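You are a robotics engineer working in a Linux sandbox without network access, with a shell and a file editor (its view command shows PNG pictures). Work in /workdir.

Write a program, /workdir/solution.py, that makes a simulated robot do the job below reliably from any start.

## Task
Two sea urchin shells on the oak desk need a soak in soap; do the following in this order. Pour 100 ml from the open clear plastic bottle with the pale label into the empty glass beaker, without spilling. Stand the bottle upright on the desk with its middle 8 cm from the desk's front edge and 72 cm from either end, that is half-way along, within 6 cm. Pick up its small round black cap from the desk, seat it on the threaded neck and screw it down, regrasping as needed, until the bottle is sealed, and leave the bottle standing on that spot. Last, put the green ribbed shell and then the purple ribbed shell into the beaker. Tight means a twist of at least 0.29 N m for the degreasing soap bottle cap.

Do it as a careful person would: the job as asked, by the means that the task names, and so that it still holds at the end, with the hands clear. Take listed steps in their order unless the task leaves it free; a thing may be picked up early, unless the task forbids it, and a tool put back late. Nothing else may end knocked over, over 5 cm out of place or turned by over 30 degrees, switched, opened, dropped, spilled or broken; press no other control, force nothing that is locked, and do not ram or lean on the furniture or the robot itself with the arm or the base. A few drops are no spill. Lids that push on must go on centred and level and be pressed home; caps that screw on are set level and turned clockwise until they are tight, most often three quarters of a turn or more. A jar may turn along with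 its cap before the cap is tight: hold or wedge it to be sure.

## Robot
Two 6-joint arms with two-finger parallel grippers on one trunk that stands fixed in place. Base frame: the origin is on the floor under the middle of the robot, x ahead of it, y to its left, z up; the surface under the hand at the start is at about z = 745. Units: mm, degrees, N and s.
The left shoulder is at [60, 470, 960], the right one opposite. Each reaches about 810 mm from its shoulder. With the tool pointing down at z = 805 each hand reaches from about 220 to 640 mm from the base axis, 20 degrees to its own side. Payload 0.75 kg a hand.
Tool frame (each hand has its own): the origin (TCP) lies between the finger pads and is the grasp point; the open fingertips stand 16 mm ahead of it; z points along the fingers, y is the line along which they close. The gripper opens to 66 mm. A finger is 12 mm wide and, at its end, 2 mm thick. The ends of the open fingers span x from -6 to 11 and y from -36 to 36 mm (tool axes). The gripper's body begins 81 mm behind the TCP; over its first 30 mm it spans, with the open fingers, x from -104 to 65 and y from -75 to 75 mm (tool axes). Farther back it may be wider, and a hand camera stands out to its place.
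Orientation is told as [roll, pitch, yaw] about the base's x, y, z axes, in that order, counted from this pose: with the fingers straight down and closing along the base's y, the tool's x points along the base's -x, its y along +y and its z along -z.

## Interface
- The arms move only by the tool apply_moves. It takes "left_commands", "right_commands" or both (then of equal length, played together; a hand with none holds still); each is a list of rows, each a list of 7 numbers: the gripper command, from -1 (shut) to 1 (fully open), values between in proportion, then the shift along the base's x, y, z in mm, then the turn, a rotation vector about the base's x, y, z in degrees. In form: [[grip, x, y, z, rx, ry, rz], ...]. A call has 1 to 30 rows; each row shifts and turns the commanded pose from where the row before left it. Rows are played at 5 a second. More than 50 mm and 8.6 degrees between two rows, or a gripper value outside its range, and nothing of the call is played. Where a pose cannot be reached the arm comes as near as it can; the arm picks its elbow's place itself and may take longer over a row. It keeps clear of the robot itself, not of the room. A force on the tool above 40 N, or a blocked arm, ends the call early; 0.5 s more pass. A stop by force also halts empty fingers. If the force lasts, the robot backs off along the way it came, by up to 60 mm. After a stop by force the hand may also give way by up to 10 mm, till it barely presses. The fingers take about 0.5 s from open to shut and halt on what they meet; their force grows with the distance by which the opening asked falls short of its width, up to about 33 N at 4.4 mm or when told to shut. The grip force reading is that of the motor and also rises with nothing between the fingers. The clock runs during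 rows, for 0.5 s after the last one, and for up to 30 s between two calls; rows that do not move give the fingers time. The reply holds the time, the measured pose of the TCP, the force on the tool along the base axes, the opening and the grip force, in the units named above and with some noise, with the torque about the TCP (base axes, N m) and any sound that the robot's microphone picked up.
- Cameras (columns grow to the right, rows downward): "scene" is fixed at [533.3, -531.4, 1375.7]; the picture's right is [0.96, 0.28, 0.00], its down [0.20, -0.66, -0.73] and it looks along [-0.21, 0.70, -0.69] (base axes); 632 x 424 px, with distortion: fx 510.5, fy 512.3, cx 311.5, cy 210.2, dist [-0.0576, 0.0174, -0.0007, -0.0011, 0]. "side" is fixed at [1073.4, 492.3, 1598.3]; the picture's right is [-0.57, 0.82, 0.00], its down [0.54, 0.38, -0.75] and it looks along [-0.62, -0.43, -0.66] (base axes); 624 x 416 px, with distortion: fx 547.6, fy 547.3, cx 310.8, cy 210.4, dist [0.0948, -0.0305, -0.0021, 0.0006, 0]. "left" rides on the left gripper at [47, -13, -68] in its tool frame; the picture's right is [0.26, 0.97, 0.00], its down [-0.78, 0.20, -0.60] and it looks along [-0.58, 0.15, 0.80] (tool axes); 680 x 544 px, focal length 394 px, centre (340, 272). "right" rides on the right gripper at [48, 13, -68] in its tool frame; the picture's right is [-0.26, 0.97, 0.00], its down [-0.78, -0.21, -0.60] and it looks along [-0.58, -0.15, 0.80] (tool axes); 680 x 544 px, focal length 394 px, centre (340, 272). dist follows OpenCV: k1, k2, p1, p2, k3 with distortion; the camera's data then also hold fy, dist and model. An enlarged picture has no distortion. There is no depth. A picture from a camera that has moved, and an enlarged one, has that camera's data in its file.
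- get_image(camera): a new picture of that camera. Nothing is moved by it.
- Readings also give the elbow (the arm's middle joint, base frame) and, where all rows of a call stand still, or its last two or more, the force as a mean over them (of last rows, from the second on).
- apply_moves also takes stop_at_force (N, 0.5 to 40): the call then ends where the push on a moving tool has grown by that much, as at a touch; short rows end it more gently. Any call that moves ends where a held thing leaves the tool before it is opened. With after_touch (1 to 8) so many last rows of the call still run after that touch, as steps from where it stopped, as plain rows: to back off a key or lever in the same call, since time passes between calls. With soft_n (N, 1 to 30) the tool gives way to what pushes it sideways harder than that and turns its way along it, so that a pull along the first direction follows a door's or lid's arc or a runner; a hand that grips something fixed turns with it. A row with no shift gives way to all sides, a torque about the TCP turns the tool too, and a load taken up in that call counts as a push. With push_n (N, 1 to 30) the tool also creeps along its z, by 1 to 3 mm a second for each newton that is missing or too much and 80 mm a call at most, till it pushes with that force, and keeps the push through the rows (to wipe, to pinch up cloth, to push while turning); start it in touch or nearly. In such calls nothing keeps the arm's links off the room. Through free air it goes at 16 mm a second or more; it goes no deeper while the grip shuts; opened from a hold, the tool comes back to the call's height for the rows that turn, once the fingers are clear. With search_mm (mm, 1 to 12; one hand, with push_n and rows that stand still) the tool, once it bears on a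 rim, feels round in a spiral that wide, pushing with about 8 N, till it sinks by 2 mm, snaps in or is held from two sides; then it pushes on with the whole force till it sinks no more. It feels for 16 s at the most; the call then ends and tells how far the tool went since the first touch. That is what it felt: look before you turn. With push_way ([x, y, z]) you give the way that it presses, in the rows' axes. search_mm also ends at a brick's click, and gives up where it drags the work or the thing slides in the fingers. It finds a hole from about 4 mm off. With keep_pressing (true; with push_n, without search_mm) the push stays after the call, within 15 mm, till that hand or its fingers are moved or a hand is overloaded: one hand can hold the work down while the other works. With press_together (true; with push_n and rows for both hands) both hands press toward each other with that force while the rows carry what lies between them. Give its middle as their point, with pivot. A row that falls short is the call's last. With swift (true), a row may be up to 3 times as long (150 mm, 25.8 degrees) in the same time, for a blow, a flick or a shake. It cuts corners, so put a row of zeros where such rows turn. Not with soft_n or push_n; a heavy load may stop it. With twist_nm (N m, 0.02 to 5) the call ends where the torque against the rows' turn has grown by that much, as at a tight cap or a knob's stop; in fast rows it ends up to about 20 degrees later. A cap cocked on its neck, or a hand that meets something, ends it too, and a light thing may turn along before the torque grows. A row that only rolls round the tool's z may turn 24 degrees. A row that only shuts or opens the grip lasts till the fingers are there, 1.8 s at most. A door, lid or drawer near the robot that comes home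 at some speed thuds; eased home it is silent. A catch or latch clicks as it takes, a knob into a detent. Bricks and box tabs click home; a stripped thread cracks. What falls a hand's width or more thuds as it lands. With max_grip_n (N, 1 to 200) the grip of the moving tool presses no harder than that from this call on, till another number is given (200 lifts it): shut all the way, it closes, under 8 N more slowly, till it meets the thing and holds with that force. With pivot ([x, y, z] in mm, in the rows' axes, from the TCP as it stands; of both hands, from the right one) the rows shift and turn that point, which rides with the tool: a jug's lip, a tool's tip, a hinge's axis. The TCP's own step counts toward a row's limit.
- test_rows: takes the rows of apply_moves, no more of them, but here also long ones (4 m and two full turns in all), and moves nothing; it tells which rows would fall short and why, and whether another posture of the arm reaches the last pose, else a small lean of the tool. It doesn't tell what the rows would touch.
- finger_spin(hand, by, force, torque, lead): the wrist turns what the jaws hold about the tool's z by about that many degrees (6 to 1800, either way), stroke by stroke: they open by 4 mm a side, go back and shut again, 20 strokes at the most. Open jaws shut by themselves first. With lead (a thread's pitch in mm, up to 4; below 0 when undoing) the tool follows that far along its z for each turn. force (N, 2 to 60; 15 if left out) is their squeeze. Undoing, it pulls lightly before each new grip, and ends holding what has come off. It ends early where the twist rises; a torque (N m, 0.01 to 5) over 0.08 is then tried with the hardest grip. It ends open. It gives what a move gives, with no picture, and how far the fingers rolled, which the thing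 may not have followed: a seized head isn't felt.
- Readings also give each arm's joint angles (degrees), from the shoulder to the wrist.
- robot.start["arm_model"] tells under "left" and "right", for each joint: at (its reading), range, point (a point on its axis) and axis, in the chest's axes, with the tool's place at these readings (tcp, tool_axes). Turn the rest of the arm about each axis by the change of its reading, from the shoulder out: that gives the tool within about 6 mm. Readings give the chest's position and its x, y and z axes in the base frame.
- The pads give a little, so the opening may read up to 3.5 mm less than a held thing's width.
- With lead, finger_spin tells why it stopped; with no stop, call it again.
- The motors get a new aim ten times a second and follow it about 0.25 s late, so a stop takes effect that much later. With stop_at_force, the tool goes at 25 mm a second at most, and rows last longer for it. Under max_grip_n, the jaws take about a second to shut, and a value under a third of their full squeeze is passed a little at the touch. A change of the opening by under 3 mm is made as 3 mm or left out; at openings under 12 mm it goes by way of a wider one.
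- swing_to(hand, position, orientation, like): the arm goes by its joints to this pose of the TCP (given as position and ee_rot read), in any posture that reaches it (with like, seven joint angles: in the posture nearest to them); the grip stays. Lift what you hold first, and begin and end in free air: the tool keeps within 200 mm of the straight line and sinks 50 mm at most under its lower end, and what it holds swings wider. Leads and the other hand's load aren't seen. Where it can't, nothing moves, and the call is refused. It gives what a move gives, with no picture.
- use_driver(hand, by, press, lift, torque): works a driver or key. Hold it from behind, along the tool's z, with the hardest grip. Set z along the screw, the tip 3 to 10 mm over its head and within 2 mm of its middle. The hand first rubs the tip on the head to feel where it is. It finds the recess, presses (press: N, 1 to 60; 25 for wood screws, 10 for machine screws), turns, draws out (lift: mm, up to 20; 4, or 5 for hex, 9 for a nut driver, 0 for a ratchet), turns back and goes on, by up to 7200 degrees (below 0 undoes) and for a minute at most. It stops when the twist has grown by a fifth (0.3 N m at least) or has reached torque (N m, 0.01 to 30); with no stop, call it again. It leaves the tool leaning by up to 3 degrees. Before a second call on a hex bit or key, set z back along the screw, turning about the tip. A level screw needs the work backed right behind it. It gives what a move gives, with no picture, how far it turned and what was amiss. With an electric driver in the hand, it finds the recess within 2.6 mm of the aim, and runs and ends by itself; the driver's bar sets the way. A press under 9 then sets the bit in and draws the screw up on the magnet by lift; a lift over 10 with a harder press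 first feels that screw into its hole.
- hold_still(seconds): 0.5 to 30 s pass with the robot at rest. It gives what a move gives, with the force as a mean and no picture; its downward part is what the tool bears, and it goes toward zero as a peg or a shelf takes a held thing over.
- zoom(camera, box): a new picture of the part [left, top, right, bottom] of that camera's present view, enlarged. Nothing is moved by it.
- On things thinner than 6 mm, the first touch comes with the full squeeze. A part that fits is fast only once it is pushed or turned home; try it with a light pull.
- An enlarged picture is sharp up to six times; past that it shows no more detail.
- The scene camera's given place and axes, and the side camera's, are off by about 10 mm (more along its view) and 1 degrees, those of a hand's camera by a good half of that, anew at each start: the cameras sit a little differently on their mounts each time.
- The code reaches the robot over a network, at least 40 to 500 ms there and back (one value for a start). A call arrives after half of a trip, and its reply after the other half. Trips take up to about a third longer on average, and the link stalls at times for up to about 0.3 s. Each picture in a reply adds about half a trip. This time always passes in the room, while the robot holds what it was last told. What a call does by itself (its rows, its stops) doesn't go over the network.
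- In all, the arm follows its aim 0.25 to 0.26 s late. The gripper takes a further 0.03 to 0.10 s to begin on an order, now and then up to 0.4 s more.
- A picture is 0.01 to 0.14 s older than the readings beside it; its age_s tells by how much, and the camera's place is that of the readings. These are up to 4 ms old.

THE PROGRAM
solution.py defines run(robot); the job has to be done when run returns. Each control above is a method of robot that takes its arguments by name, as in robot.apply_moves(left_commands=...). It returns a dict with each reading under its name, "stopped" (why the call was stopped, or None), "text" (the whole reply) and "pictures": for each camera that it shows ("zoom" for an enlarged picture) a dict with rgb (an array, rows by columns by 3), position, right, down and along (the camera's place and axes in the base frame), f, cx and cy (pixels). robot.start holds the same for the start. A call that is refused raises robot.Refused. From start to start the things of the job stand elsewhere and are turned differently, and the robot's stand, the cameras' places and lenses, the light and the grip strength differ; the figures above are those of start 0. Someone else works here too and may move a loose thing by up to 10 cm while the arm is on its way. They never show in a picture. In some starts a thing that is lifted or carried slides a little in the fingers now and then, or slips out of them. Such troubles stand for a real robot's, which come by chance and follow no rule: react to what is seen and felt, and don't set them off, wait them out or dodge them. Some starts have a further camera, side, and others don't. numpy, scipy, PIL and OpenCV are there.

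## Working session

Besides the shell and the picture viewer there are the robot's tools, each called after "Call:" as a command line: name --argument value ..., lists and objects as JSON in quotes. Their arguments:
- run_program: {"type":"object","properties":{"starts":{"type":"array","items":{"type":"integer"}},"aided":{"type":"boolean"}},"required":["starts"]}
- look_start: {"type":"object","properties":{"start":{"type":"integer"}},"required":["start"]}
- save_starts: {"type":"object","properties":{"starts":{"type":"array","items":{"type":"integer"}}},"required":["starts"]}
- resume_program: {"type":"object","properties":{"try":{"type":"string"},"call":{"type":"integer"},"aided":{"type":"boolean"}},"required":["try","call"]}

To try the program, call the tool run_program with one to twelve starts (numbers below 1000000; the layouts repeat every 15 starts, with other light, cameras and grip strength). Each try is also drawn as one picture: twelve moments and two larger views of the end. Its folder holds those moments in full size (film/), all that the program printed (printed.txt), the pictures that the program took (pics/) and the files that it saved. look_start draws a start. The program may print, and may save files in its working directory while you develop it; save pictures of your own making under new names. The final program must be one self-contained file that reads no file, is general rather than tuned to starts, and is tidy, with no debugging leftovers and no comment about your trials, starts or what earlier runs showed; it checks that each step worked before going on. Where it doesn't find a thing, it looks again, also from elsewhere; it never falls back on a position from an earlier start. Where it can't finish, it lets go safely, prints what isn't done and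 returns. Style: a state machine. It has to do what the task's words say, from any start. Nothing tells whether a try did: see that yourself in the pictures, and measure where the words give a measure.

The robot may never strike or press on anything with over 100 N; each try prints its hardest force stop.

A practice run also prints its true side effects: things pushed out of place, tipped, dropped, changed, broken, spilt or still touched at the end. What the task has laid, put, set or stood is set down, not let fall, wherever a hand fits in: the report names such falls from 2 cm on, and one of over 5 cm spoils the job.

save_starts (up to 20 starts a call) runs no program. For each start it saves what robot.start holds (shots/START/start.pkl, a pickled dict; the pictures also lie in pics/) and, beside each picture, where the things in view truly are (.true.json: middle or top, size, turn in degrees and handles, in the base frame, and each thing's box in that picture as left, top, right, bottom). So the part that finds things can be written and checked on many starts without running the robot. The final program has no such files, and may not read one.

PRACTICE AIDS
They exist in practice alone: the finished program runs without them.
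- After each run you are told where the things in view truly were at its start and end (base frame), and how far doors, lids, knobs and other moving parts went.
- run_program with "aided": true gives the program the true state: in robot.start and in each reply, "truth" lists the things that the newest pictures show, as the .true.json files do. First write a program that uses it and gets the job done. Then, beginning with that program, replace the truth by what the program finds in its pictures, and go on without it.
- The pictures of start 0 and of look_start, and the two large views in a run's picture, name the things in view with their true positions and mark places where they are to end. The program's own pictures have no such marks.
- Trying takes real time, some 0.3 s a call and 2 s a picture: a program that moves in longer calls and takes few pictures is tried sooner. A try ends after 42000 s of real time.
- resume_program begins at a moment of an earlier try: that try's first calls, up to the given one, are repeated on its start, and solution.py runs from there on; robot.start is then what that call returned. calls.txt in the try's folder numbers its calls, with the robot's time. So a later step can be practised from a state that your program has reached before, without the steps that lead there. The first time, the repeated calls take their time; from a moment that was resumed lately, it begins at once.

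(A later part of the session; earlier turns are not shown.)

Call:
run_program --starts '[57,58,59,60,61,62,63,64,65,66,67,68]'

```text
start 57: the program ran to its end; ended at 1130 s after 407 calls; force stops 0; side effects: soap bottle tipped; spilled 60 ml or g; something was spilt; picture: runs/024_start57/film.png
truly, at the start (base frame, mm): degreasing soap bottle middle [392.0, -66.0, 824.0], turned -62.0 degrees; lab beaker middle [606.0, -68.0, 792.0], turned 69.0 degrees; desk top top [672.0, -163.0, 745.0], turned -135.0 degrees; sea urchin shell middle [405.0, -285.0, 757.0], turned -108.0 degrees; sea urchin shell middle [535.0, -176.0, 757.0], turned 130.0 degrees; degreasing soap bottle cap middle [566.0, 99.0, 753.0], turned -135.0 degrees; mouse mat middle [340.0, -481.0, 746.0], turned -139.0 degrees; keyboard middle [658.0, -226.0, 753.0], turned -134.0 degrees; computer mouse middle [389.0, -502.0, 767.0], turned -65.0 degrees
truly, at the end (base frame, mm): degreasing soap bottle middle [625.0, -127.0, 774.0], turned -76.0 degrees; lab beaker middle [606.0, -66.0, 792.0], turned 69.0 degrees; desk top top [672.0, -163.0, 745.0], turned -135.0 degrees; sea urchin shell middle [405.0, -285.0, 757.0], turned -108.0 degrees; sea urchin shell middle [571.0, -222.0, 757.0], turned 115.0 degrees; desk lamp shade middle [439.0, -749.0, 1059.0], turned to -0.0 degrees (shut -10.0, open 45.0); computer mouse middle [389.0, -502.0, 767.0], turned -65.0 degrees; mouse mat middle [340.0, -481.0, 746.0], turned -139.0 degrees; wide monitor power button middle [509.0, -650.0, 861.0], slid to -0.0 (shut 0.0, open 3.0); desk lamp lower arm middle [386.0, -831.0, 930.0], turned to -0.0 degrees (shut -30.0, open 20.0); desk lamp switch middle [367.0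, -770.0, 783.0], turned to -0.0 degrees (shut 0.0, open 50.0)
truly, parts that move: desk lamp shade turns from -10 (shut) to 45 (open) degrees: -0 at the start, -0 to -0 on the way, -0 at the end; desk lamp lower arm turns from -30 (shut) to 20 (open) degrees: -0 at the start, -0 to -0 on the way, -0 at the end; desk lamp switch turns from 0 (shut) to 50 (open) degrees: -0 at the start, -0 to -0 on the way, -0 at the end; desk lamp upper arm turns from -30 (shut) to 40 (open) degrees: -0 at the start, -0 to -0 on the way, -0 at the end; wide monitor power button slides from 0 (shut) to 3 (open) mm: -0 at the start, -0 to -0 on the way, -0 at the end; earbud case lid turns from 0 (shut) to 110 (open) degrees: -0 at the start, -0 to -0 on the way, -0 at the end
Setback in aim_bottle: the bottle has slid in the fingers
Setback in aim_bottle: the bottle has slipped out of the fingers
Setback in aim_bottle: the bottle was not found
Setback in take_bottle: the bottle is no longer where it was
Setback in take_bottle: the bottle was not found
Setback in take_bottle: the bottle is no longer where it was
Setback in take_bottle: the bottle was not found
Setback in take_bottle: the bottle is no longer where it was
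Setback in take_bottle: the bottle was not found
Setback in take_bottle: the bottle is no longer where it was
Setback in take_bottle: there is no way to take the bottle
Setback in take_bottle: there is no way to take the bottle
Not done: pour the soap; stand the bottle on its spot; screw the cap down; put the green shell into the beaker; put the purple shell into the beaker

start 58: the program ran to its end; ended at 598 s after 361 calls; force stops 0; side effects: none; picture: runs/024_start58/film.png
truly, at the start (base frame, mm): degreasing soap bottle middle [384.0, 169.0, 824.0], turned -142.0 degrees; lab beaker middle [501.0, 187.0, 792.0], turned -95.0 degrees; desk top top [590.0, 160.0, 745.0], turned -90.0 degrees; sea urchin shell middle [433.0, -16.0, 757.0], turned -133.0 degrees; sea urchin shell middle [511.0, 99.0, 757.0], turned 83.0 degrees; degreasing soap bottle cap middle [330.0, 270.0, 753.0], turned -90.0 degrees; folded invoice middle [385.0, 455.0, 745.0], its own corners [[271.0, 484.0, 745.0], [440.0, 351.0, 745.0], [499.0, 426.0, 745.0], [330.0, 559.0, 745.0]], 100% lying open; leaflet middle [460.0, 535.0, 745.0], its own corners [[356.0, 567.0, 745.0], [509.0, 438.0, 745.0], [564.0, 503.0, 745.0], [411.0, 632.0, 745.0]], 100% lying open; earbud case lid middle [339.0, 650.0, 765.0], turned to -0.0 degrees (shut 0.0, open 110.0)
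truly, at the end (base frame, mm): degreasing soap bottle middle [329.0, 151.0, 824.0], turned -170.0 degrees; lab beaker middle [501.0, 187.0, 792.0], turned -95.0 degrees; desk top top [590.0, 160.0, 745.0], turned -90.0 degrees; sea urchin shell middle [509.0, 178.0, 782.0], turned -123.0 degrees; sea urchin shell middle [492.0, 198.0, 786.0], turned 34.0 degrees; folded invoice middle [385.0, 455.0, 745.0], its own corners [[271.0, 484.0, 745.0], [440.0, 351.0, 745.0], [499.0, 426.0, 745.0], [330.0, 559.0, 745.0]], 100% lying open; earbud case lid middle [339.0, 650.0, 765.0], turned to -0.0 degrees (shut 0.0, open 110.0); degreasing soap bottle cap middle [329.0, 151.0, 899.0], turned -14.0 degrees; earbud case middle [340.0, 650.0, 753.0], turned -78.0 degrees; leaflet middle [460.0, 535.0, 745.0], its own corners [[356.0, 567.0, 745.0], [509.0, 438.0, 745.0], [564.0, 503.0, 745.0], [411.0, 632.0, 745.0]], 100% lying open
truly, parts that move: earbud case lid turns from 0 (shut) to 110 (open) degrees: -0 at the start, -0 to -0 on the way, -0 at the end; laptop lid turns from 0 (shut) to 125 (open) degrees: 97 at the start, 97 to 97 on the way, 97 at the end; laptop power button slides from 0 (shut) to 3 (open) mm: -0 at the start, -0 to -0 on the way, -0 at the end
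Poured 97 ml.
The job is done.

start 59: the program ran to its end; ended at 724 s after 345 calls; force stops 0; side effects: none; picture: runs/024_start59/film.png
truly, at the start (base frame, mm): degreasing soap bottle middle [323.0, 75.0, 824.0], turned 89.0 degrees; lab beaker middle [462.0, 258.0, 792.0], turned 29.0 degrees; desk top top [590.0, 210.0, 745.0], turned -90.0 degrees; sea urchin shell middle [420.0, 58.0, 757.0], turned 84.0 degrees; sea urchin shell middle [497.0, 110.0, 757.0], turned -126.0 degrees; degreasing soap bottle cap middle [330.0, 320.0, 753.0], turned -90.0 degrees; folded invoice middle [385.0, 505.0, 745.0], its own corners [[271.0, 534.0, 745.0], [441.0, 401.0, 745.0], [499.0, 476.0, 745.0], [330.0, 609.0, 745.0]], 100% lying open; leaflet middle [460.0, 585.0, 745.0], its own corners [[356.0, 617.0, 745.0], [509.0, 488.0, 745.0], [564.0, 553.0, 745.0], [411.0, 682.0, 745.0]], 100% lying open
truly, at the end (base frame, mm): degreasing soap bottle middle [331.0, 205.0, 824.0], turned 94.0 degrees; lab beaker middle [461.0, 258.0, 792.0], turned 29.0 degrees; desk top top [590.0, 210.0, 745.0], turned -90.0 degrees; sea urchin shell middle [463.0, 269.0, 770.0], turned 80.0 degrees; sea urchin shell middle [463.0, 243.0, 775.0], turned -143.0 degrees; degreasing soap bottle cap middle [331.0, 205.0, 899.0], turned -5.0 degrees; folded invoice middle [385.0, 505.0, 745.0], its own corners [[271.0, 534.0, 745.0], [441.0, 401.0, 745.0], [499.0, 476.0, 745.0], [330.0, 609.0, 745.0]], 100% lying open; earbud case lid middle [339.0, 700.0, 765.0], turned to -0.0 degrees (shut 0.0, open 110.0); leaflet middle [460.0, 585.0, 745.0], its own corners [[356.0, 617.0, 745.0], [509.0, 488.0, 745.0], [564.0, 553.0, 745.0], [411.0, 682.0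, 745.0]], 100% lying open; earbud case middle [340.0, 700.0, 753.0], turned -78.0 degrees
truly, parts that move: earbud case lid turns from 0 (shut) to 110 (open) degrees: -0 at the start, -0 to -0 on the way, -0 at the end; wide monitor power button slides from 0 (shut) to 3 (open) mm: -0 at the start, -0 to -0 on the way, -0 at the end; laptop lid turns from 0 (shut) to 125 (open) degrees: 97 at the start, 97 to 97 on the way, 97 at the end; laptop power button slides from 0 (shut) to 3 (open) mm: -0 at the start, -0 to -0 on the way, -0 at the end; desk lamp lower arm turns from -30 (shut) to 20 (open) degrees: -0 at the start, -0 to -0 on the way, -0 at the end; right desk pedestal first drawer slides from 0 (shut) to 459 (open) mm: 0 at the start, 0 to 0 on the way, 0 at the end
Poured 96 ml.
The job is done.

start 60: the program ran to its end; ended at 919 s after 439 calls; force stops 0; side effects: none; picture: runs/024_start60/film.png
truly, at the start (base frame, mm): degreasing soap bottle middle [459.0, -39.0, 824.0], turned 43.0 degrees; lab beaker middle [625.0, 99.0, 792.0], turned -152.0 degrees; desk top top [672.0, -92.0, 745.0], turned -135.0 degrees; sea urchin shell middle [450.0, -164.0, 757.0], turned 66.0 degrees; sea urchin shell middle [523.0, -81.0, 757.0], turned 39.0 degrees; mouse mat middle [339.0, -410.0, 746.0], turned -139.0 degrees; computer mouse middle [389.0, -431.0, 767.0], turned -65.0 degrees; keyboard middle [658.0, -156.0, 753.0], turned -134.0 degrees
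truly, at the end (base frame, mm): degreasing soap bottle middle [483.0, 89.0, 824.0], turned 47.0 degrees; lab beaker middle [625.0, 99.0, 792.0], turned -152.0 degrees; desk top top [672.0, -92.0, 745.0], turned -135.0 degrees; sea urchin shell middle [612.0, 98.0, 782.0], turned 83.0 degrees; sea urchin shell middle [638.0, 96.0, 787.0], turned 61.0 degrees; desk lamp shade middle [439.0, -678.0, 1059.0], turned to -0.0 degrees (shut -10.0, open 45.0); desk lamp upper arm middle [384.0, -762.0, 1115.0], turned to -0.0 degrees (shut -30.0, open 40.0); wide monitor power button middle [508.0, -579.0, 861.0], slid to -0.0 (shut 0.0, open 3.0); desk lamp lower arm middle [385.0, -760.0, 930.0], turned to -0.0 degrees (shut -30.0, open 20.0); computer mouse middle [389.0, -431.0, 767.0], turned -65.0 degrees; mouse mat middle [339.0, -410.0, 746.0], turned -139.0 degrees; desk lamp switch middle [367.0, -699.0, 783.0], turned to -0.0 degrees (shut 0.0, open 50.0); desk lamp middle [407.0, -739.0, 770.0], turned -135.0 degrees
truly, parts that move: desk lamp shade turns from -10 (shut) to 45 (open) degrees: -0 at the start, -0 to -0 on the way, -0 at the end; desk lamp upper arm turns from -30 (shut) to 40 (open) degrees: -0 at the start, -0 to -0 on the way, -0 at the end; desk lamp lower arm turns from -30 (shut) to 20 (open) degrees: -0 at the start, -0 to -0 on the way, -0 at the end; desk lamp switch turns from 0 (shut) to 50 (open) degrees: -0 at the start, -0 to -0 on the way, -0 at the end; wide monitor power button slides from 0 (shut) to 3 (open) mm: -0 at the start, -0 to -0 on the way, -0 at the end; earbud case lid turns from 0 (shut) to 110 (open) degrees: -0 at the start, -0 to -0 on the way, -0 at the end
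Poured 100 ml.
The job is done.

start 61: the program ran to its end; ended at 579 s after 358 calls; force stops 0; side effects: none; picture: runs/024_start61/film.png
truly, at the start (base frame, mm): degreasing soap bottle middle [397.0, 89.0, 824.0], turned 48.0 degrees; lab beaker middle [510.0, 349.0, 792.0], turned -56.0 degrees; desk top top [640.0, 210.0, 745.0], turned -90.0 degrees; sea urchin shell middle [506.0, -53.0, 757.0], turned -96.0 degrees; sea urchin shell middle [555.0, 114.0, 757.0], turned 70.0 degrees; degreasing soap bottle cap middle [380.0, 320.0, 753.0], turned -90.0 degrees; folded invoice middle [435.0, 505.0, 745.0], its own corners [[321.0, 534.0, 745.0], [491.0, 401.0, 745.0], [549.0, 476.0, 745.0], [380.0, 609.0, 745.0]], 100% lying open
truly, at the end (base frame, mm): degreasing soap bottle middle [371.0, 200.0, 824.0], turned 39.0 degrees; lab beaker middle [510.0, 349.0, 792.0], turned -56.0 degrees; desk top top [640.0, 210.0, 745.0], turned -90.0 degrees; sea urchin shell middle [521.0, 352.0, 784.0], turned -57.0 degrees; sea urchin shell middle [496.0, 342.0, 787.0], turned 104.0 degrees; degreasing soap bottle cap middle [371.0, 200.0, 899.0], turned -28.0 degrees; folded invoice middle [435.0, 505.0, 745.0], its own corners [[321.0, 534.0, 745.0], [491.0, 401.0, 745.0], [549.0, 476.0, 745.0], [380.0, 609.0, 745.0]], 100% lying open; earbud case lid middle [389.0, 700.0, 765.0], turned to -0.0 degrees (shut 0.0, open 110.0); leaflet middle [510.0, 585.0, 745.0], its own corners [[406.0, 617.0, 745.0], [559.0, 488.0, 745.0], [614.0, 553.0, 745.0], [461.0, 682.0, 745.0]], 100% lying open; earbud case middle [390.0, 700.0, 753.0], turned -78.0 degrees
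truly, parts that move: earbud case lid turns from 0 (shut) to 110 (open) degrees: -0 at the start, -0 to -0 on the way, -0 at the end; laptop power button slides from 0 (shut) to 3 (open) mm: -0 at the start, -0 to -0 on the way, -0 at the end; laptop lid turns from 0 (shut) to 125 (open) degrees: 97 at the start, 97 to 97 on the way, 97 at the end; right desk pedestal first drawer slides from 0 (shut) to 459 (open) mm: 0 at the start, 0 to 0 on the way, 0 at the end; wide monitor power button slides from 0 (shut) to 3 (open) mm: -0 at the start, -0 to -0 on the way, -0 at the end; right desk pedestal second drawer slides from 0 (shut) to 459 (open) mm: 0 at the start, 0 to 0 on the way, 0 at the end
Poured 104 ml.
The job is done.

start 62: the program ran to its end; ended at 582 s after 339 calls; force stops 0; side effects: none; picture: runs/024_start62/film.png
truly, at the start (base frame, mm): degreasing soap bottle middle [430.0, -4.0, 824.0], turned -11.0 degrees; lab beaker middle [547.0, 20.0, 792.0], turned 39.0 degrees; desk top top [672.0, -92.0, 745.0], turned -135.0 degrees; sea urchin shell middle [349.0, -168.0, 757.0], turned -42.0 degrees; sea urchin shell middle [503.0, -81.0, 757.0], turned 104.0 degrees; degreasing soap bottle cap middle [566.0, 170.0, 753.0], turned -135.0 degrees; mouse mat middle [339.0, -410.0, 746.0], turned -139.0 degrees; computer mouse middle [389.0, -431.0, 767.0], turned -65.0 degrees; keyboard middle [658.0, -156.0, 753.0], turned -134.0 degrees
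truly, at the end (base frame, mm): degreasing soap bottle middle [454.0, 86.0, 824.0], turned 30.0 degrees; lab beaker middle [547.0, 20.0, 792.0], turned 39.0 degrees; desk top top [672.0, -92.0, 745.0], turned -135.0 degrees; sea urchin shell middle [557.0, 28.0, 783.0], turned -52.0 degrees; sea urchin shell middle [536.0, 12.0, 787.0], turned 131.0 degrees; desk lamp shade middle [439.0, -678.0, 1059.0], turned to -0.0 degrees (shut -10.0, open 45.0); wide monitor power button middle [508.0, -579.0, 861.0], slid to -0.0 (shut 0.0, open 3.0); desk lamp lower arm middle [385.0, -760.0, 930.0], turned to -0.0 degrees (shut -30.0, open 20.0); computer mouse middle [389.0, -431.0, 767.0], turned -65.0 degrees; mouse mat middle [339.0, -410.0, 746.0], turned -139.0 degrees; desk lamp switch middle [367.0, -699.0, 783.0], turned to -0.0 degrees (shut 0.0, open 50.0); desk lamp middle [407.0, -739.0, 770.0], turned -135.0 degrees
truly, parts that move: wide monitor power button slides from 0 (shut) to 3 (open) mm: -0 at the start, -0 to -0 on the way, -0 at the end; desk lamp lower arm turns from -30 (shut) to 20 (open) degrees: -0 at the start, -0 to -0 on the way, -0 at the end; desk lamp switch turns from 0 (shut) to 50 (open) degrees: -0 at the start, -0 to -0 on the way, -0 at the end; desk lamp shade turns from -10 (shut) to 45 (open) degrees: -0 at the start, -0 to -0 on the way, -0 at the end; desk lamp upper arm turns from -30 (shut) to 40 (open) degrees: -0 at the start, -0 to -0 on the way, -0 at the end; earbud case lid turns from 0 (shut) to 110 (open) degrees: -0 at the start, -0 to -0 on the way, -0 at the end
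Poured 101 ml.
The job is done.

start 63: the program ran to its end; ended at 728 s after 414 calls; force stops 0; side effects: none; picture: runs/024_start63/film.png
truly, at the start (base frame, mm): degreasing soap bottle middle [419.0, 256.0, 824.0], turned 137.0 degrees; lab beaker middle [510.0, 262.0, 792.0], turned -90.0 degrees; desk top top [590.0, 210.0, 745.0], turned -90.0 degrees; sea urchin shell middle [444.0, 22.0, 757.0], turned -6.0 degrees; sea urchin shell middle [445.0, 124.0, 757.0], turned 112.0 degrees; degreasing soap bottle cap middle [330.0, 320.0, 753.0], turned -90.0 degrees
truly, at the end (base frame, mm): degreasing soap bottle middle [329.0, 214.0, 824.0], turned 93.0 degrees; lab beaker middle [510.0, 262.0, 792.0], turned -90.0 degrees; desk top top [590.0, 210.0, 745.0], turned -90.0 degrees; sea urchin shell middle [521.0, 258.0, 773.0], turned 19.0 degrees; sea urchin shell middle [493.0, 262.0, 776.0], turned 115.0 degrees; degreasing soap bottle cap middle [329.0, 214.0, 899.0], turned -5.0 degrees; folded invoice middle [385.0, 505.0, 745.0], its own corners [[271.0, 534.0, 745.0], [441.0, 401.0, 745.0], [499.0, 476.0, 745.0], [330.0, 609.0, 745.0]], 100% lying open; leaflet middle [460.0, 585.0, 745.0], its own corners [[356.0, 617.0, 745.0], [509.0, 488.0, 745.0], [564.0, 553.0, 745.0], [411.0, 682.0, 745.0]], 100% lying open; earbud case lid middle [339.0, 700.0, 765.0], turned to -0.0 degrees (shut 0.0, open 110.0); earbud case middle [340.0, 700.0, 753.0], turned -78.0 degrees
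truly, parts that move: earbud case lid turns from 0 (shut) to 110 (open) degrees: -0 at the start, -0 to -0 on the way, -0 at the end; wide monitor power button slides from 0 (shut) to 3 (open) mm: -0 at the start, -0 to -0 on the way, -0 at the end; laptop lid turns from 0 (shut) to 125 (open) degrees: 97 at the start, 97 to 97 on the way, 97 at the end; laptop power button slides from 0 (shut) to 3 (open) mm: -0 at the start, -0 to -0 on the way, -0 at the end
Setback in pour: the beaker no longer shows what was in it
Poured 98 ml.
The job is done.

start 64: the program ran to its end; ended at 582 s after 334 calls; force stops 0; side effects: none; picture: runs/024_start64/film.png
truly, at the start (base frame, mm): degreasing soap bottle middle [449.0, 250.0, 824.0], turned -173.0 degrees; lab beaker middle [534.0, 135.0, 792.0], turned 9.0 degrees; desk top top [640.0, 160.0, 745.0], turned -90.0 degrees; sea urchin shell middle [458.0, -26.0, 757.0], turned -39.0 degrees; sea urchin shell middle [425.0, 85.0, 757.0], turned -5.0 degrees; degreasing soap bottle cap middle [380.0, 270.0, 753.0], turned -90.0 degrees; folded invoice middle [435.0, 455.0, 745.0], its own corners [[321.0, 484.0, 745.0], [491.0, 351.0, 745.0], [549.0, 426.0, 745.0], [380.0, 559.0, 745.0]], 100% lying open
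truly, at the end (base frame, mm): degreasing soap bottle middle [377.0, 159.0, 824.0], turned -166.0 degrees; lab beaker middle [534.0, 135.0, 792.0], turned 9.0 degrees; desk top top [640.0, 160.0, 745.0], turned -90.0 degrees; sea urchin shell middle [538.0, 124.0, 781.0], turned -28.0 degrees; sea urchin shell middle [534.0, 150.0, 787.0], turned -18.0 degrees; folded invoice middle [435.0, 455.0, 745.0], its own corners [[321.0, 484.0, 745.0], [491.0, 351.0, 745.0], [549.0, 426.0, 745.0], [380.0, 559.0, 745.0]], 100% lying open; earbud case lid middle [389.0, 650.0, 765.0], turned to -0.0 degrees (shut 0.0, open 110.0); degreasing soap bottle cap middle [377.0, 159.0, 899.0], turned -8.0 degrees; earbud case middle [390.0, 650.0, 753.0], turned -78.0 degrees; leaflet middle [510.0, 535.0, 745.0], its own corners [[406.0, 567.0, 745.0], [559.0, 438.0, 745.0], [614.0, 503.0, 745.0], [461.0, 632.0, 745.0]], 100% lying open
truly, parts that move: earbud case lid turns from 0 (shut) to 110 (open) degrees: -0 at the start, -0 to -0 on the way, -0 at the end; wide monitor power button slides from 0 (shut) to 3 (open) mm: -0 at the start, -0 to -0 on the way, -0 at the end; laptop lid turns from 0 (shut) to 125 (open) degrees: 97 at the start, 97 to 97 on the way, 97 at the end; laptop power button slides from 0 (shut) to 3 (open) mm: -0 at the start, -0 to -0 on the way, -0 at the end; desk lamp shade turns from -10 (shut) to 45 (open) degrees: -0 at the start, -0 to -0 on the way, -0 at the end
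Poured 97 ml.
The job is done.

start 65: the program ran to its end; ended at 686 s after 331 calls; force stops 0; side effects: none; picture: runs/024_start65/film.png
truly, at the start (base frame, mm): degreasing soap bottle middle [373.0, 69.0, 824.0], turned 59.0 degrees; lab beaker middle [525.0, 296.0, 792.0], turned -101.0 degrees; desk top top [640.0, 160.0, 745.0], turned -90.0 degrees; sea urchin shell middle [463.0, 88.0, 757.0], turned 167.0 degrees; sea urchin shell middle [518.0, 150.0, 757.0], turned 98.0 degrees; degreasing soap bottle cap middle [380.0, 270.0, 753.0], turned -90.0 degrees
truly, at the end (base frame, mm): degreasing soap bottle middle [379.0, 163.0, 824.0], turned 61.0 degrees; lab beaker middle [525.0, 296.0, 792.0], turned -101.0 degrees; desk top top [640.0, 160.0, 745.0], turned -90.0 degrees; sea urchin shell middle [536.0, 291.0, 784.0], turned -130.0 degrees; sea urchin shell middle [512.0, 302.0, 789.0], turned 102.0 degrees; folded invoice middle [435.0, 455.0, 745.0], its own corners [[321.0, 484.0, 745.0], [491.0, 351.0, 745.0], [549.0, 426.0, 745.0], [380.0, 559.0, 745.0]], 100% lying open; degreasing soap bottle cap middle [379.0, 163.0, 899.0], turned -23.0 degrees; earbud case lid middle [389.0, 650.0, 765.0], turned to -0.0 degrees (shut 0.0, open 110.0); earbud case middle [390.0, 650.0, 753.0], turned -78.0 degrees; leaflet middle [510.0, 535.0, 745.0], its own corners [[406.0, 567.0, 745.0], [559.0, 438.0, 745.0], [614.0, 503.0, 745.0], [461.0, 632.0, 745.0]], 100% lying open
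truly, parts that move: earbud case lid turns from 0 (shut) to 110 (open) degrees: -0 at the start, -0 to -0 on the way, -0 at the end; laptop power button slides from 0 (shut) to 3 (open) mm: -0 at the start, -0 to -0 on the way, -0 at the end; laptop lid turns from 0 (shut) to 125 (open) degrees: 97 at the start, 97 to 97 on the way, 97 at the end
Poured 105 ml.
The job is done.

start 66: the program ran to its end; ended at 576 s after 331 calls; force stops 0; side effects: none; picture: runs/024_start66/film.png
truly, at the start (base frame, mm): degreasing soap bottle middle [439.0, -120.0, 824.0], turned 2.0 degrees; lab beaker middle [601.0, -107.0, 792.0], turned 41.0 degrees; desk top top [672.0, -163.0, 745.0], turned -135.0 degrees; sea urchin shell middle [438.0, -282.0, 757.0], turned 111.0 degrees; sea urchin shell middle [522.0, -185.0, 757.0], turned -111.0 degrees; degreasing soap bottle cap middle [566.0, 99.0, 753.0], turned -135.0 degrees
truly, at the end (base frame, mm): degreasing soap bottle middle [467.0, 30.0, 824.0], turned 12.0 degrees; lab beaker middle [601.0, -107.0, 792.0], turned 41.0 degrees; desk top top [672.0, -163.0, 745.0], turned -135.0 degrees; sea urchin shell middle [594.0, -112.0, 784.0], turned 115.0 degrees; sea urchin shell middle [616.0, -100.0, 789.0], turned -77.0 degrees; desk lamp shade middle [439.0, -749.0, 1059.0], turned to -0.0 degrees (shut -10.0, open 45.0); computer mouse middle [389.0, -502.0, 767.0], turned -65.0 degrees; mouse mat middle [339.0, -481.0, 746.0], turned -139.0 degrees; wide monitor power button middle [508.0, -650.0, 861.0], slid to -0.0 (shut 0.0, open 3.0); desk lamp upper arm middle [384.0, -833.0, 1115.0], turned to -0.0 degrees (shut -30.0, open 40.0); desk lamp lower arm middle [385.0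, -831.0, 930.0], turned to -0.0 degrees (shut -30.0, open 20.0); desk lamp switch middle [367.0, -770.0, 783.0], turned to -0.0 degrees (shut 0.0, open 50.0)
truly, parts that move: desk lamp shade turns from -10 (shut) to 45 (open) degrees: -0 at the start, -0 to -0 on the way, -0 at the end; desk lamp upper arm turns from -30 (shut) to 40 (open) degrees: -0 at the start, -0 to -0 on the way, -0 at the end; desk lamp lower arm turns from -30 (shut) to 20 (open) degrees: -0 at the start, -0 to -0 on the way, -0 at the end; desk lamp switch turns from 0 (shut) to 50 (open) degrees: -0 at the start, -0 to -0 on the way, -0 at the end; wide monitor power button slides from 0 (shut) to 3 (open) mm: -0 at the start, -0 to -0 on the way, -0 at the end; earbud case lid turns from 0 (shut) to 110 (open) degrees: -0 at the start, -0 to -0 on the way, -0 at the end
Poured 106 ml.
The job is done.

start 67: the program ran to its end; ended at 784 s after 423 calls; force stops 0; side effects: none; picture: runs/024_start67/film.png
truly, at the start (base frame, mm): degreasing soap bottle middle [393.0, 246.0, 824.0], turned 46.0 degrees; lab beaker middle [525.0, 279.0, 792.0], turned -102.0 degrees; desk top top [640.0, 210.0, 745.0], turned -90.0 degrees; sea urchin shell middle [475.0, 21.0, 757.0], turned 90.0 degrees; sea urchin shell middle [554.0, 42.0, 757.0], turned -134.0 degrees; degreasing soap bottle cap middle [380.0, 320.0, 753.0], turned -90.0 degrees; folded invoice middle [435.0, 505.0, 745.0], its own corners [[321.0, 534.0, 745.0], [490.0, 401.0, 745.0], [549.0, 476.0, 745.0], [380.0, 609.0, 745.0]], 100% lying open; mouse mat middle [630.0, -250.0, 746.0], turned -94.0 degrees
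truly, at the end (base frame, mm): degreasing soap bottle middle [373.0, 194.0, 824.0], turned 40.0 degrees; lab beaker middle [525.0, 279.0, 792.0], turned -102.0 degrees; desk top top [640.0, 210.0, 745.0], turned -90.0 degrees; sea urchin shell middle [514.0, 275.0, 781.0], turned 89.0 degrees; sea urchin shell middle [540.0, 273.0, 787.0], turned -105.0 degrees; degreasing soap bottle cap middle [373.0, 194.0, 899.0], turned -6.0 degrees; folded invoice middle [435.0, 505.0, 745.0], its own corners [[321.0, 534.0, 745.0], [490.0, 401.0, 745.0], [549.0, 476.0, 745.0], [380.0, 609.0, 745.0]], 100% lying open; earbud case lid middle [389.0, 700.0, 765.0], turned to -0.0 degrees (shut 0.0, open 110.0); earbud case middle [390.0, 700.0, 753.0], turned -78.0 degrees; leaflet middle [510.0, 585.0, 745.0], its own corners [[406.0, 617.0, 745.0], [559.0, 488.0, 745.0], [614.0, 553.0, 745.0], [461.0, 682.0, 745.0]], 100% lying open
truly, parts that move: earbud case lid turns from 0 (shut) to 110 (open) degrees: -0 at the start, -0 to -0 on the way, -0 at the end; laptop lid turns from 0 (shut) to 125 (open) degrees: 97 at the start, 97 to 97 on the way, 97 at the end; laptop power button slides from 0 (shut) to 3 (open) mm: -0 at the start, -0 to -0 on the way, -0 at the end; desk lamp shade turns from -10 (shut) to 45 (open) degrees: -0 at the start, -0 to -0 on the way, -0 at the end
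Poured 96 ml.
Setback in take_shell: the purple shell has been moved
The job is done.

start 68: the program ran to its end; ended at 1393 s after 736 calls; force stops 0; side effects: none; picture: runs/024_start68/film.png
truly, at the start (base frame, mm): degreasing soap bottle middle [431.0, 148.0, 824.0], turned -82.0 degrees; lab beaker middle [541.0, 299.0, 792.0], turned 5.0 degrees; desk top top [640.0, 160.0, 745.0], turned -90.0 degrees; sea urchin shell middle [528.0, -48.0, 757.0], turned 167.0 degrees; sea urchin shell middle [463.0, 44.0, 757.0], turned 149.0 degrees; folded invoice middle [435.0, 455.0, 745.0], its own corners [[321.0, 484.0, 745.0], [491.0, 351.0, 745.0], [549.0, 426.0, 745.0], [380.0, 559.0, 745.0]], 100% lying open; degreasing soap bottle cap middle [380.0, 270.0, 753.0], turned -90.0 degrees; leaflet middle [510.0, 535.0, 745.0], its own corners [[406.0, 567.0, 745.0], [559.0, 438.0, 745.0], [614.0, 503.0, 745.0], [461.0, 632.0, 745.0]], 100% lying open; earbud case lid middle [389.0, 650.0, 765.0], turned to -0.0 degrees (shut 0.0, open 110.0); earbud case middle [390.0, 650.0, 753.0], turned -78.0 degrees
truly, at the end (base frame, mm): degreasing soap bottle middle [382.0, 160.0, 824.0], turned -78.0 degrees; lab beaker middle [541.0, 299.0, 792.0], turned 5.0 degrees; desk top top [640.0, 160.0, 745.0], turned -90.0 degrees; sea urchin shell middle [543.0, 297.0, 776.0], turned -166.0 degrees; sea urchin shell middle [498.0, 110.0, 756.0], turned 171.0 degrees; folded invoice middle [435.0, 455.0, 745.0], its own corners [[321.0, 484.0, 745.0], [490.0, 351.0, 745.0], [549.0, 426.0, 745.0], [379.0, 559.0, 745.0]], 100% lying open; degreasing soap bottle cap middle [382.0, 160.0, 899.0], turned -5.0 degrees; earbud case lid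 middle [389.0, 650.0, 765.0], turned to -0.0 degrees (shut 0.0, open 110.0); earbud case middle [390.0, 650.0, 753.0], turned -78.0 degrees; leaflet middle [510.0, 535.0, 745.0], its own corners [[406.0, 567.0, 745.0], [559.0, 438.0, 745.0], [614.0, 503.0, 745.0], [461.0, 632.0, 745.0]], 100% lying open
truly, parts that move: earbud case lid turns from 0 (shut) to 110 (open) degrees: -0 at the start, -0 to -0 on the way, -0 at the end; laptop lid turns from 0 (shut) to 125 (open) degrees: 97 at the start, 97 to 97 on the way, 97 at the end; laptop power button slides from 0 (shut) to 3 (open) mm: -0 at the start, -0 to -0 on the way, -0 at the end; wide monitor power button slides from 0 (shut) to 3 (open) mm: -0 at the start, -0 to -0 on the way, -0 at the end
Setback in aim_bottle: the bottle has slid in the fingers
Setback in aim_bottle: the bottle has slid in the fingers
Setback in aim_bottle: the bottle has slid in the fingers
Poured 97 ml.
Setback in drop_shell: the green shell has slipped out of the fingers
Setback in take_shell: the green shell is no longer where it was
Setback in drop_shell: the purple shell has slipped out of the fingers
Setback in take_shell: the purple shell is no longer where it was
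Setback in take_shell: the purple shell is no longer where it was
Setback in take_shell: the purple shell is no longer where it was
Setback in take_shell: the purple shell is no longer where it was
Setback in take_shell: the purple shell is no longer where it was
Not done: put the purple shell into the beaker
```

```bash
cd /workdir && cut -c1-220 runs/024_start57/out.txt | head -90
```

```text
## survey call 1 t 1
spot purple shell 20 [ 537.18 -166.93  753.92] 1.92 0.48 10.2
spot green shell 20 [ 408.38 -277.32  753.62] 1.34 0.23 8.3
spot cap 20 [569.65 108.85 750.7 ] 2.24 0.49 9.3
spot bottle 20 [391.55 -58.9  883.92] 0.36 0.39 7.7
spot beaker 20 [608.2  -55.75 836.02] 0.19 0.18 7.1
edge [0.   0.76] 27.384561611215275
desk 750.0 [484.76  31.86 741.92] True
## take_bottle call 49 t 126
spot beaker 1 [607.65 -55.65 836.02] 0.36 0.63 1.0
spot bottle 1 [390.85 -58.9  883.92] 0.22 0.44 1.0
confirm bottle 1 [ 0.68 -1.59  1.94] 0.54 1.0
confirm bottle 2 [ 0.5 -1.2  2.1] 0.50 2.0
confirm bottle 1 [-0.31  0.12  0.37] 0.54 1.0
squeeze bottle 54.1 25.2
in hand less planned [ 0.91  0.   -0.79]
## aim_bottle call 71 t 167
spot bottle 1 [ 656.86 -130.5   928.62] 0.13 0.38 1.0
spot bottle 1 [ 656.61 -130.4   928.62] 0.16 0.38 1.0
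spot bottle 1 [ 544.96 -148.55  928.62] 0.14 0.20 1.0
spot bottle 1 [ 579.21 -125.4   928.62] 0.12 0.23 0.7
spot bottle 1 [ 647.86 -128.2   928.62] 0.05 0.03 1.0
spot bottle 1 [ 678.41 -126.3   928.62] 0.05 0.10 1.0
spot bottle 1 [ 662.66 -118.95  928.62] 0.18 0.33 1.0
spot bottle 1 [ 599.16 -109.95  928.62] 0.14 0.22 1.0
spot bottle 1 [ 570.91 -112.1   928.62] 0.12 0.24 1.0
spot bottle 2 [ 544.96 -148.55  928.62] 0.14 0.20 1.0
spot bottle 2 [ 572.16 -133.05  928.62] 0.14 0.18 1.7
spot bottle 2 [ 567.96 -115.1   928.62] 0.12 0.26 1.2
spot bottle 1 [ 670.91 -146.7   928.62] 0.07 0.06 1.0
spot bottle 1 [ 646.01 -138.3   928.62] 0.15 0.33 1.0
spot bottle 1 [ 544.81 -159.35  928.62] 0.11 0.18 1.0
spot bottle 1 [593.81 -81.65 928.62] 0.11 0.18 1.0
spot bottle 3 [ 567.86 -115.2   928.62] 0.13 0.16 1.9
spot bottle 3 [ 541.46 -149.75  928.62] 0.11 0.15 1.7
spot bottle 3 [ 588.61 -161.55  928.62] 0.10 0.09 2.9
watcher sees bottle None
spot beaker 1 [615.35 -61.5  836.02] 0.21 0.47 1.0
watcher sees [ 7.7  -5.85  0.  ]
SETBACK in aim_bottle: the bottle has slid in the fingers
touched at 6.0 [ 0.36  2.17 11.03] [-7.4 -6.2 12.6]
## take_bottle call 112 t 240
spot beaker 1 [607.95 -56.05 836.02] 0.21 0.43 1.0
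spot bottle 1 [ 479.22 -133.11  883.92] 0.11 0.24 1.0
spot bottle 1 [ 497.42 -165.21  883.92] 0.09 0.17 1.0
spot bottle 1 [ 477.42 -186.36  883.92] 0.08 0.19 1.0
spot bottle 1 [388.92 -59.76 883.92] 0.26 0.58 1.0
confirm bottle 1 [-0.33 -0.23  1.82] 0.55 1.0
confirm bottle 2 [ 0.  -1.   1.3] 0.58 2.0
confirm bottle 1 [-0.61  0.56  0.41] 0.54 1.0
squeeze bottle 54.1 25.3
in hand less planned [ 1.37  0.   -0.47]
## aim_bottle call 144 t 297
SETBACK in aim_bottle: the bottle has slipped out of the fingers
spot bottle 1 [ 565.93 -117.88  883.92] 0.12 0.26 0.9
spot bottle 1 [ 572.03 -248.93  883.92] 0.12 0.16 1.0
spot bottle 1 [ 515.43 -274.88  883.92] 0.12 0.37 0.5
spot bottle 1 [ 565.93 -117.88  883.92] 0.12 0.26 0.9
spot bottle 1 [ 572.03 -248.93  883.92] 0.12 0.16 1.0
spot bottle 1 [ 515.43 -274.88  883.92] 0.12 0.37 0.5
spot bottle 1 [565.53 -65.38 883.92] 0.17 0.32 0.9
spot bottle 1 [ 507.38 -186.53  883.92] 0.15 0.24 1.0
spot bottle 1 [574.23 -93.83 883.92] 0.13 0.18 1.0
spot bottle 2 [565.53 -65.38 883.92] 0.17 0.32 0.9
spot bottle 1 [ 653.13 -258.83  883.92] 0.13 0.22 1.0
spot bottle 1 [ 610.78 -286.38  883.92] 0.13 0.20 1.0
spot bottle 1 [ 672.43 -236.78  883.92] 0.13 0.22 1.0
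spot bottle 3 [565.43 -65.28 883.92] 0.17 0.14 1.9
spot bottle 1 [636.8   36.4  883.92] 0.14 0.19 1.0
spot bottle 1 [600.    -5.8  883.92] 0.14 0.25 1.0
spot bottle 1 [591.9  -27.4  883.92] 0.11 0.13 1.0
spot bottle 3 [565.45 -65.5  883.92] 0.18 0.07 2.9
spot bottle 3 [636.8   36.4  883.92] 0.14 0.19 1.0
spot bottle 3 [600.    -5.8  883.92] 0.14 0.15 1.6
spot bottle 1 [ 444.9  -227.9   883.92] 0.10 0.25 0.7
spot bottle 1 [ 493.4  -231.75  883.92] 0.09 0.15 1.0
spot bottle 1 [ 479.1  -205.95  883.92] 0.08 0.17 1.0
spot bottle 3 [636.8   36.4  883.92] 0.14 0.19 1.0
spot bottle 3 [600.    -5.8  883.92] 0.14 0.15 1.6
spot bottle 3 [ 671.75 -262.2   883.92] 0.13 0.10 1.8
spot bottle 1 [701.65  84.55 883.92] 0.14 0.18 1.0
spot bottle 1 [725.55  84.55 883.92] 0.13 0.25 0.9
spot bottle 1 [661.75  79.5  883.92] 0.12 0.30 1.0
spot bottle 3 [701.65  84.55 883.92] 0.14 0.18 1.0
spot bottle 3 [634.4   36.   883.92] 0.14 0.17 2.0
spot bottle 3 [600.    -5.7  883.92] 0.14 0.21 1.2
spot bottle 1 [ 449.05 -319.7   883.92] 0.08 0.15 1.0
spot bottle 1 [ 366.6  -352.1   883.92] 0.07 0.15 1.0
spot bottle 1 [ 456.65 -413.9   883.92] 0.07 0.48 0.1
spot bottle 3 [701.65  84.55 883.92] 0.14 0.07 2.0
```

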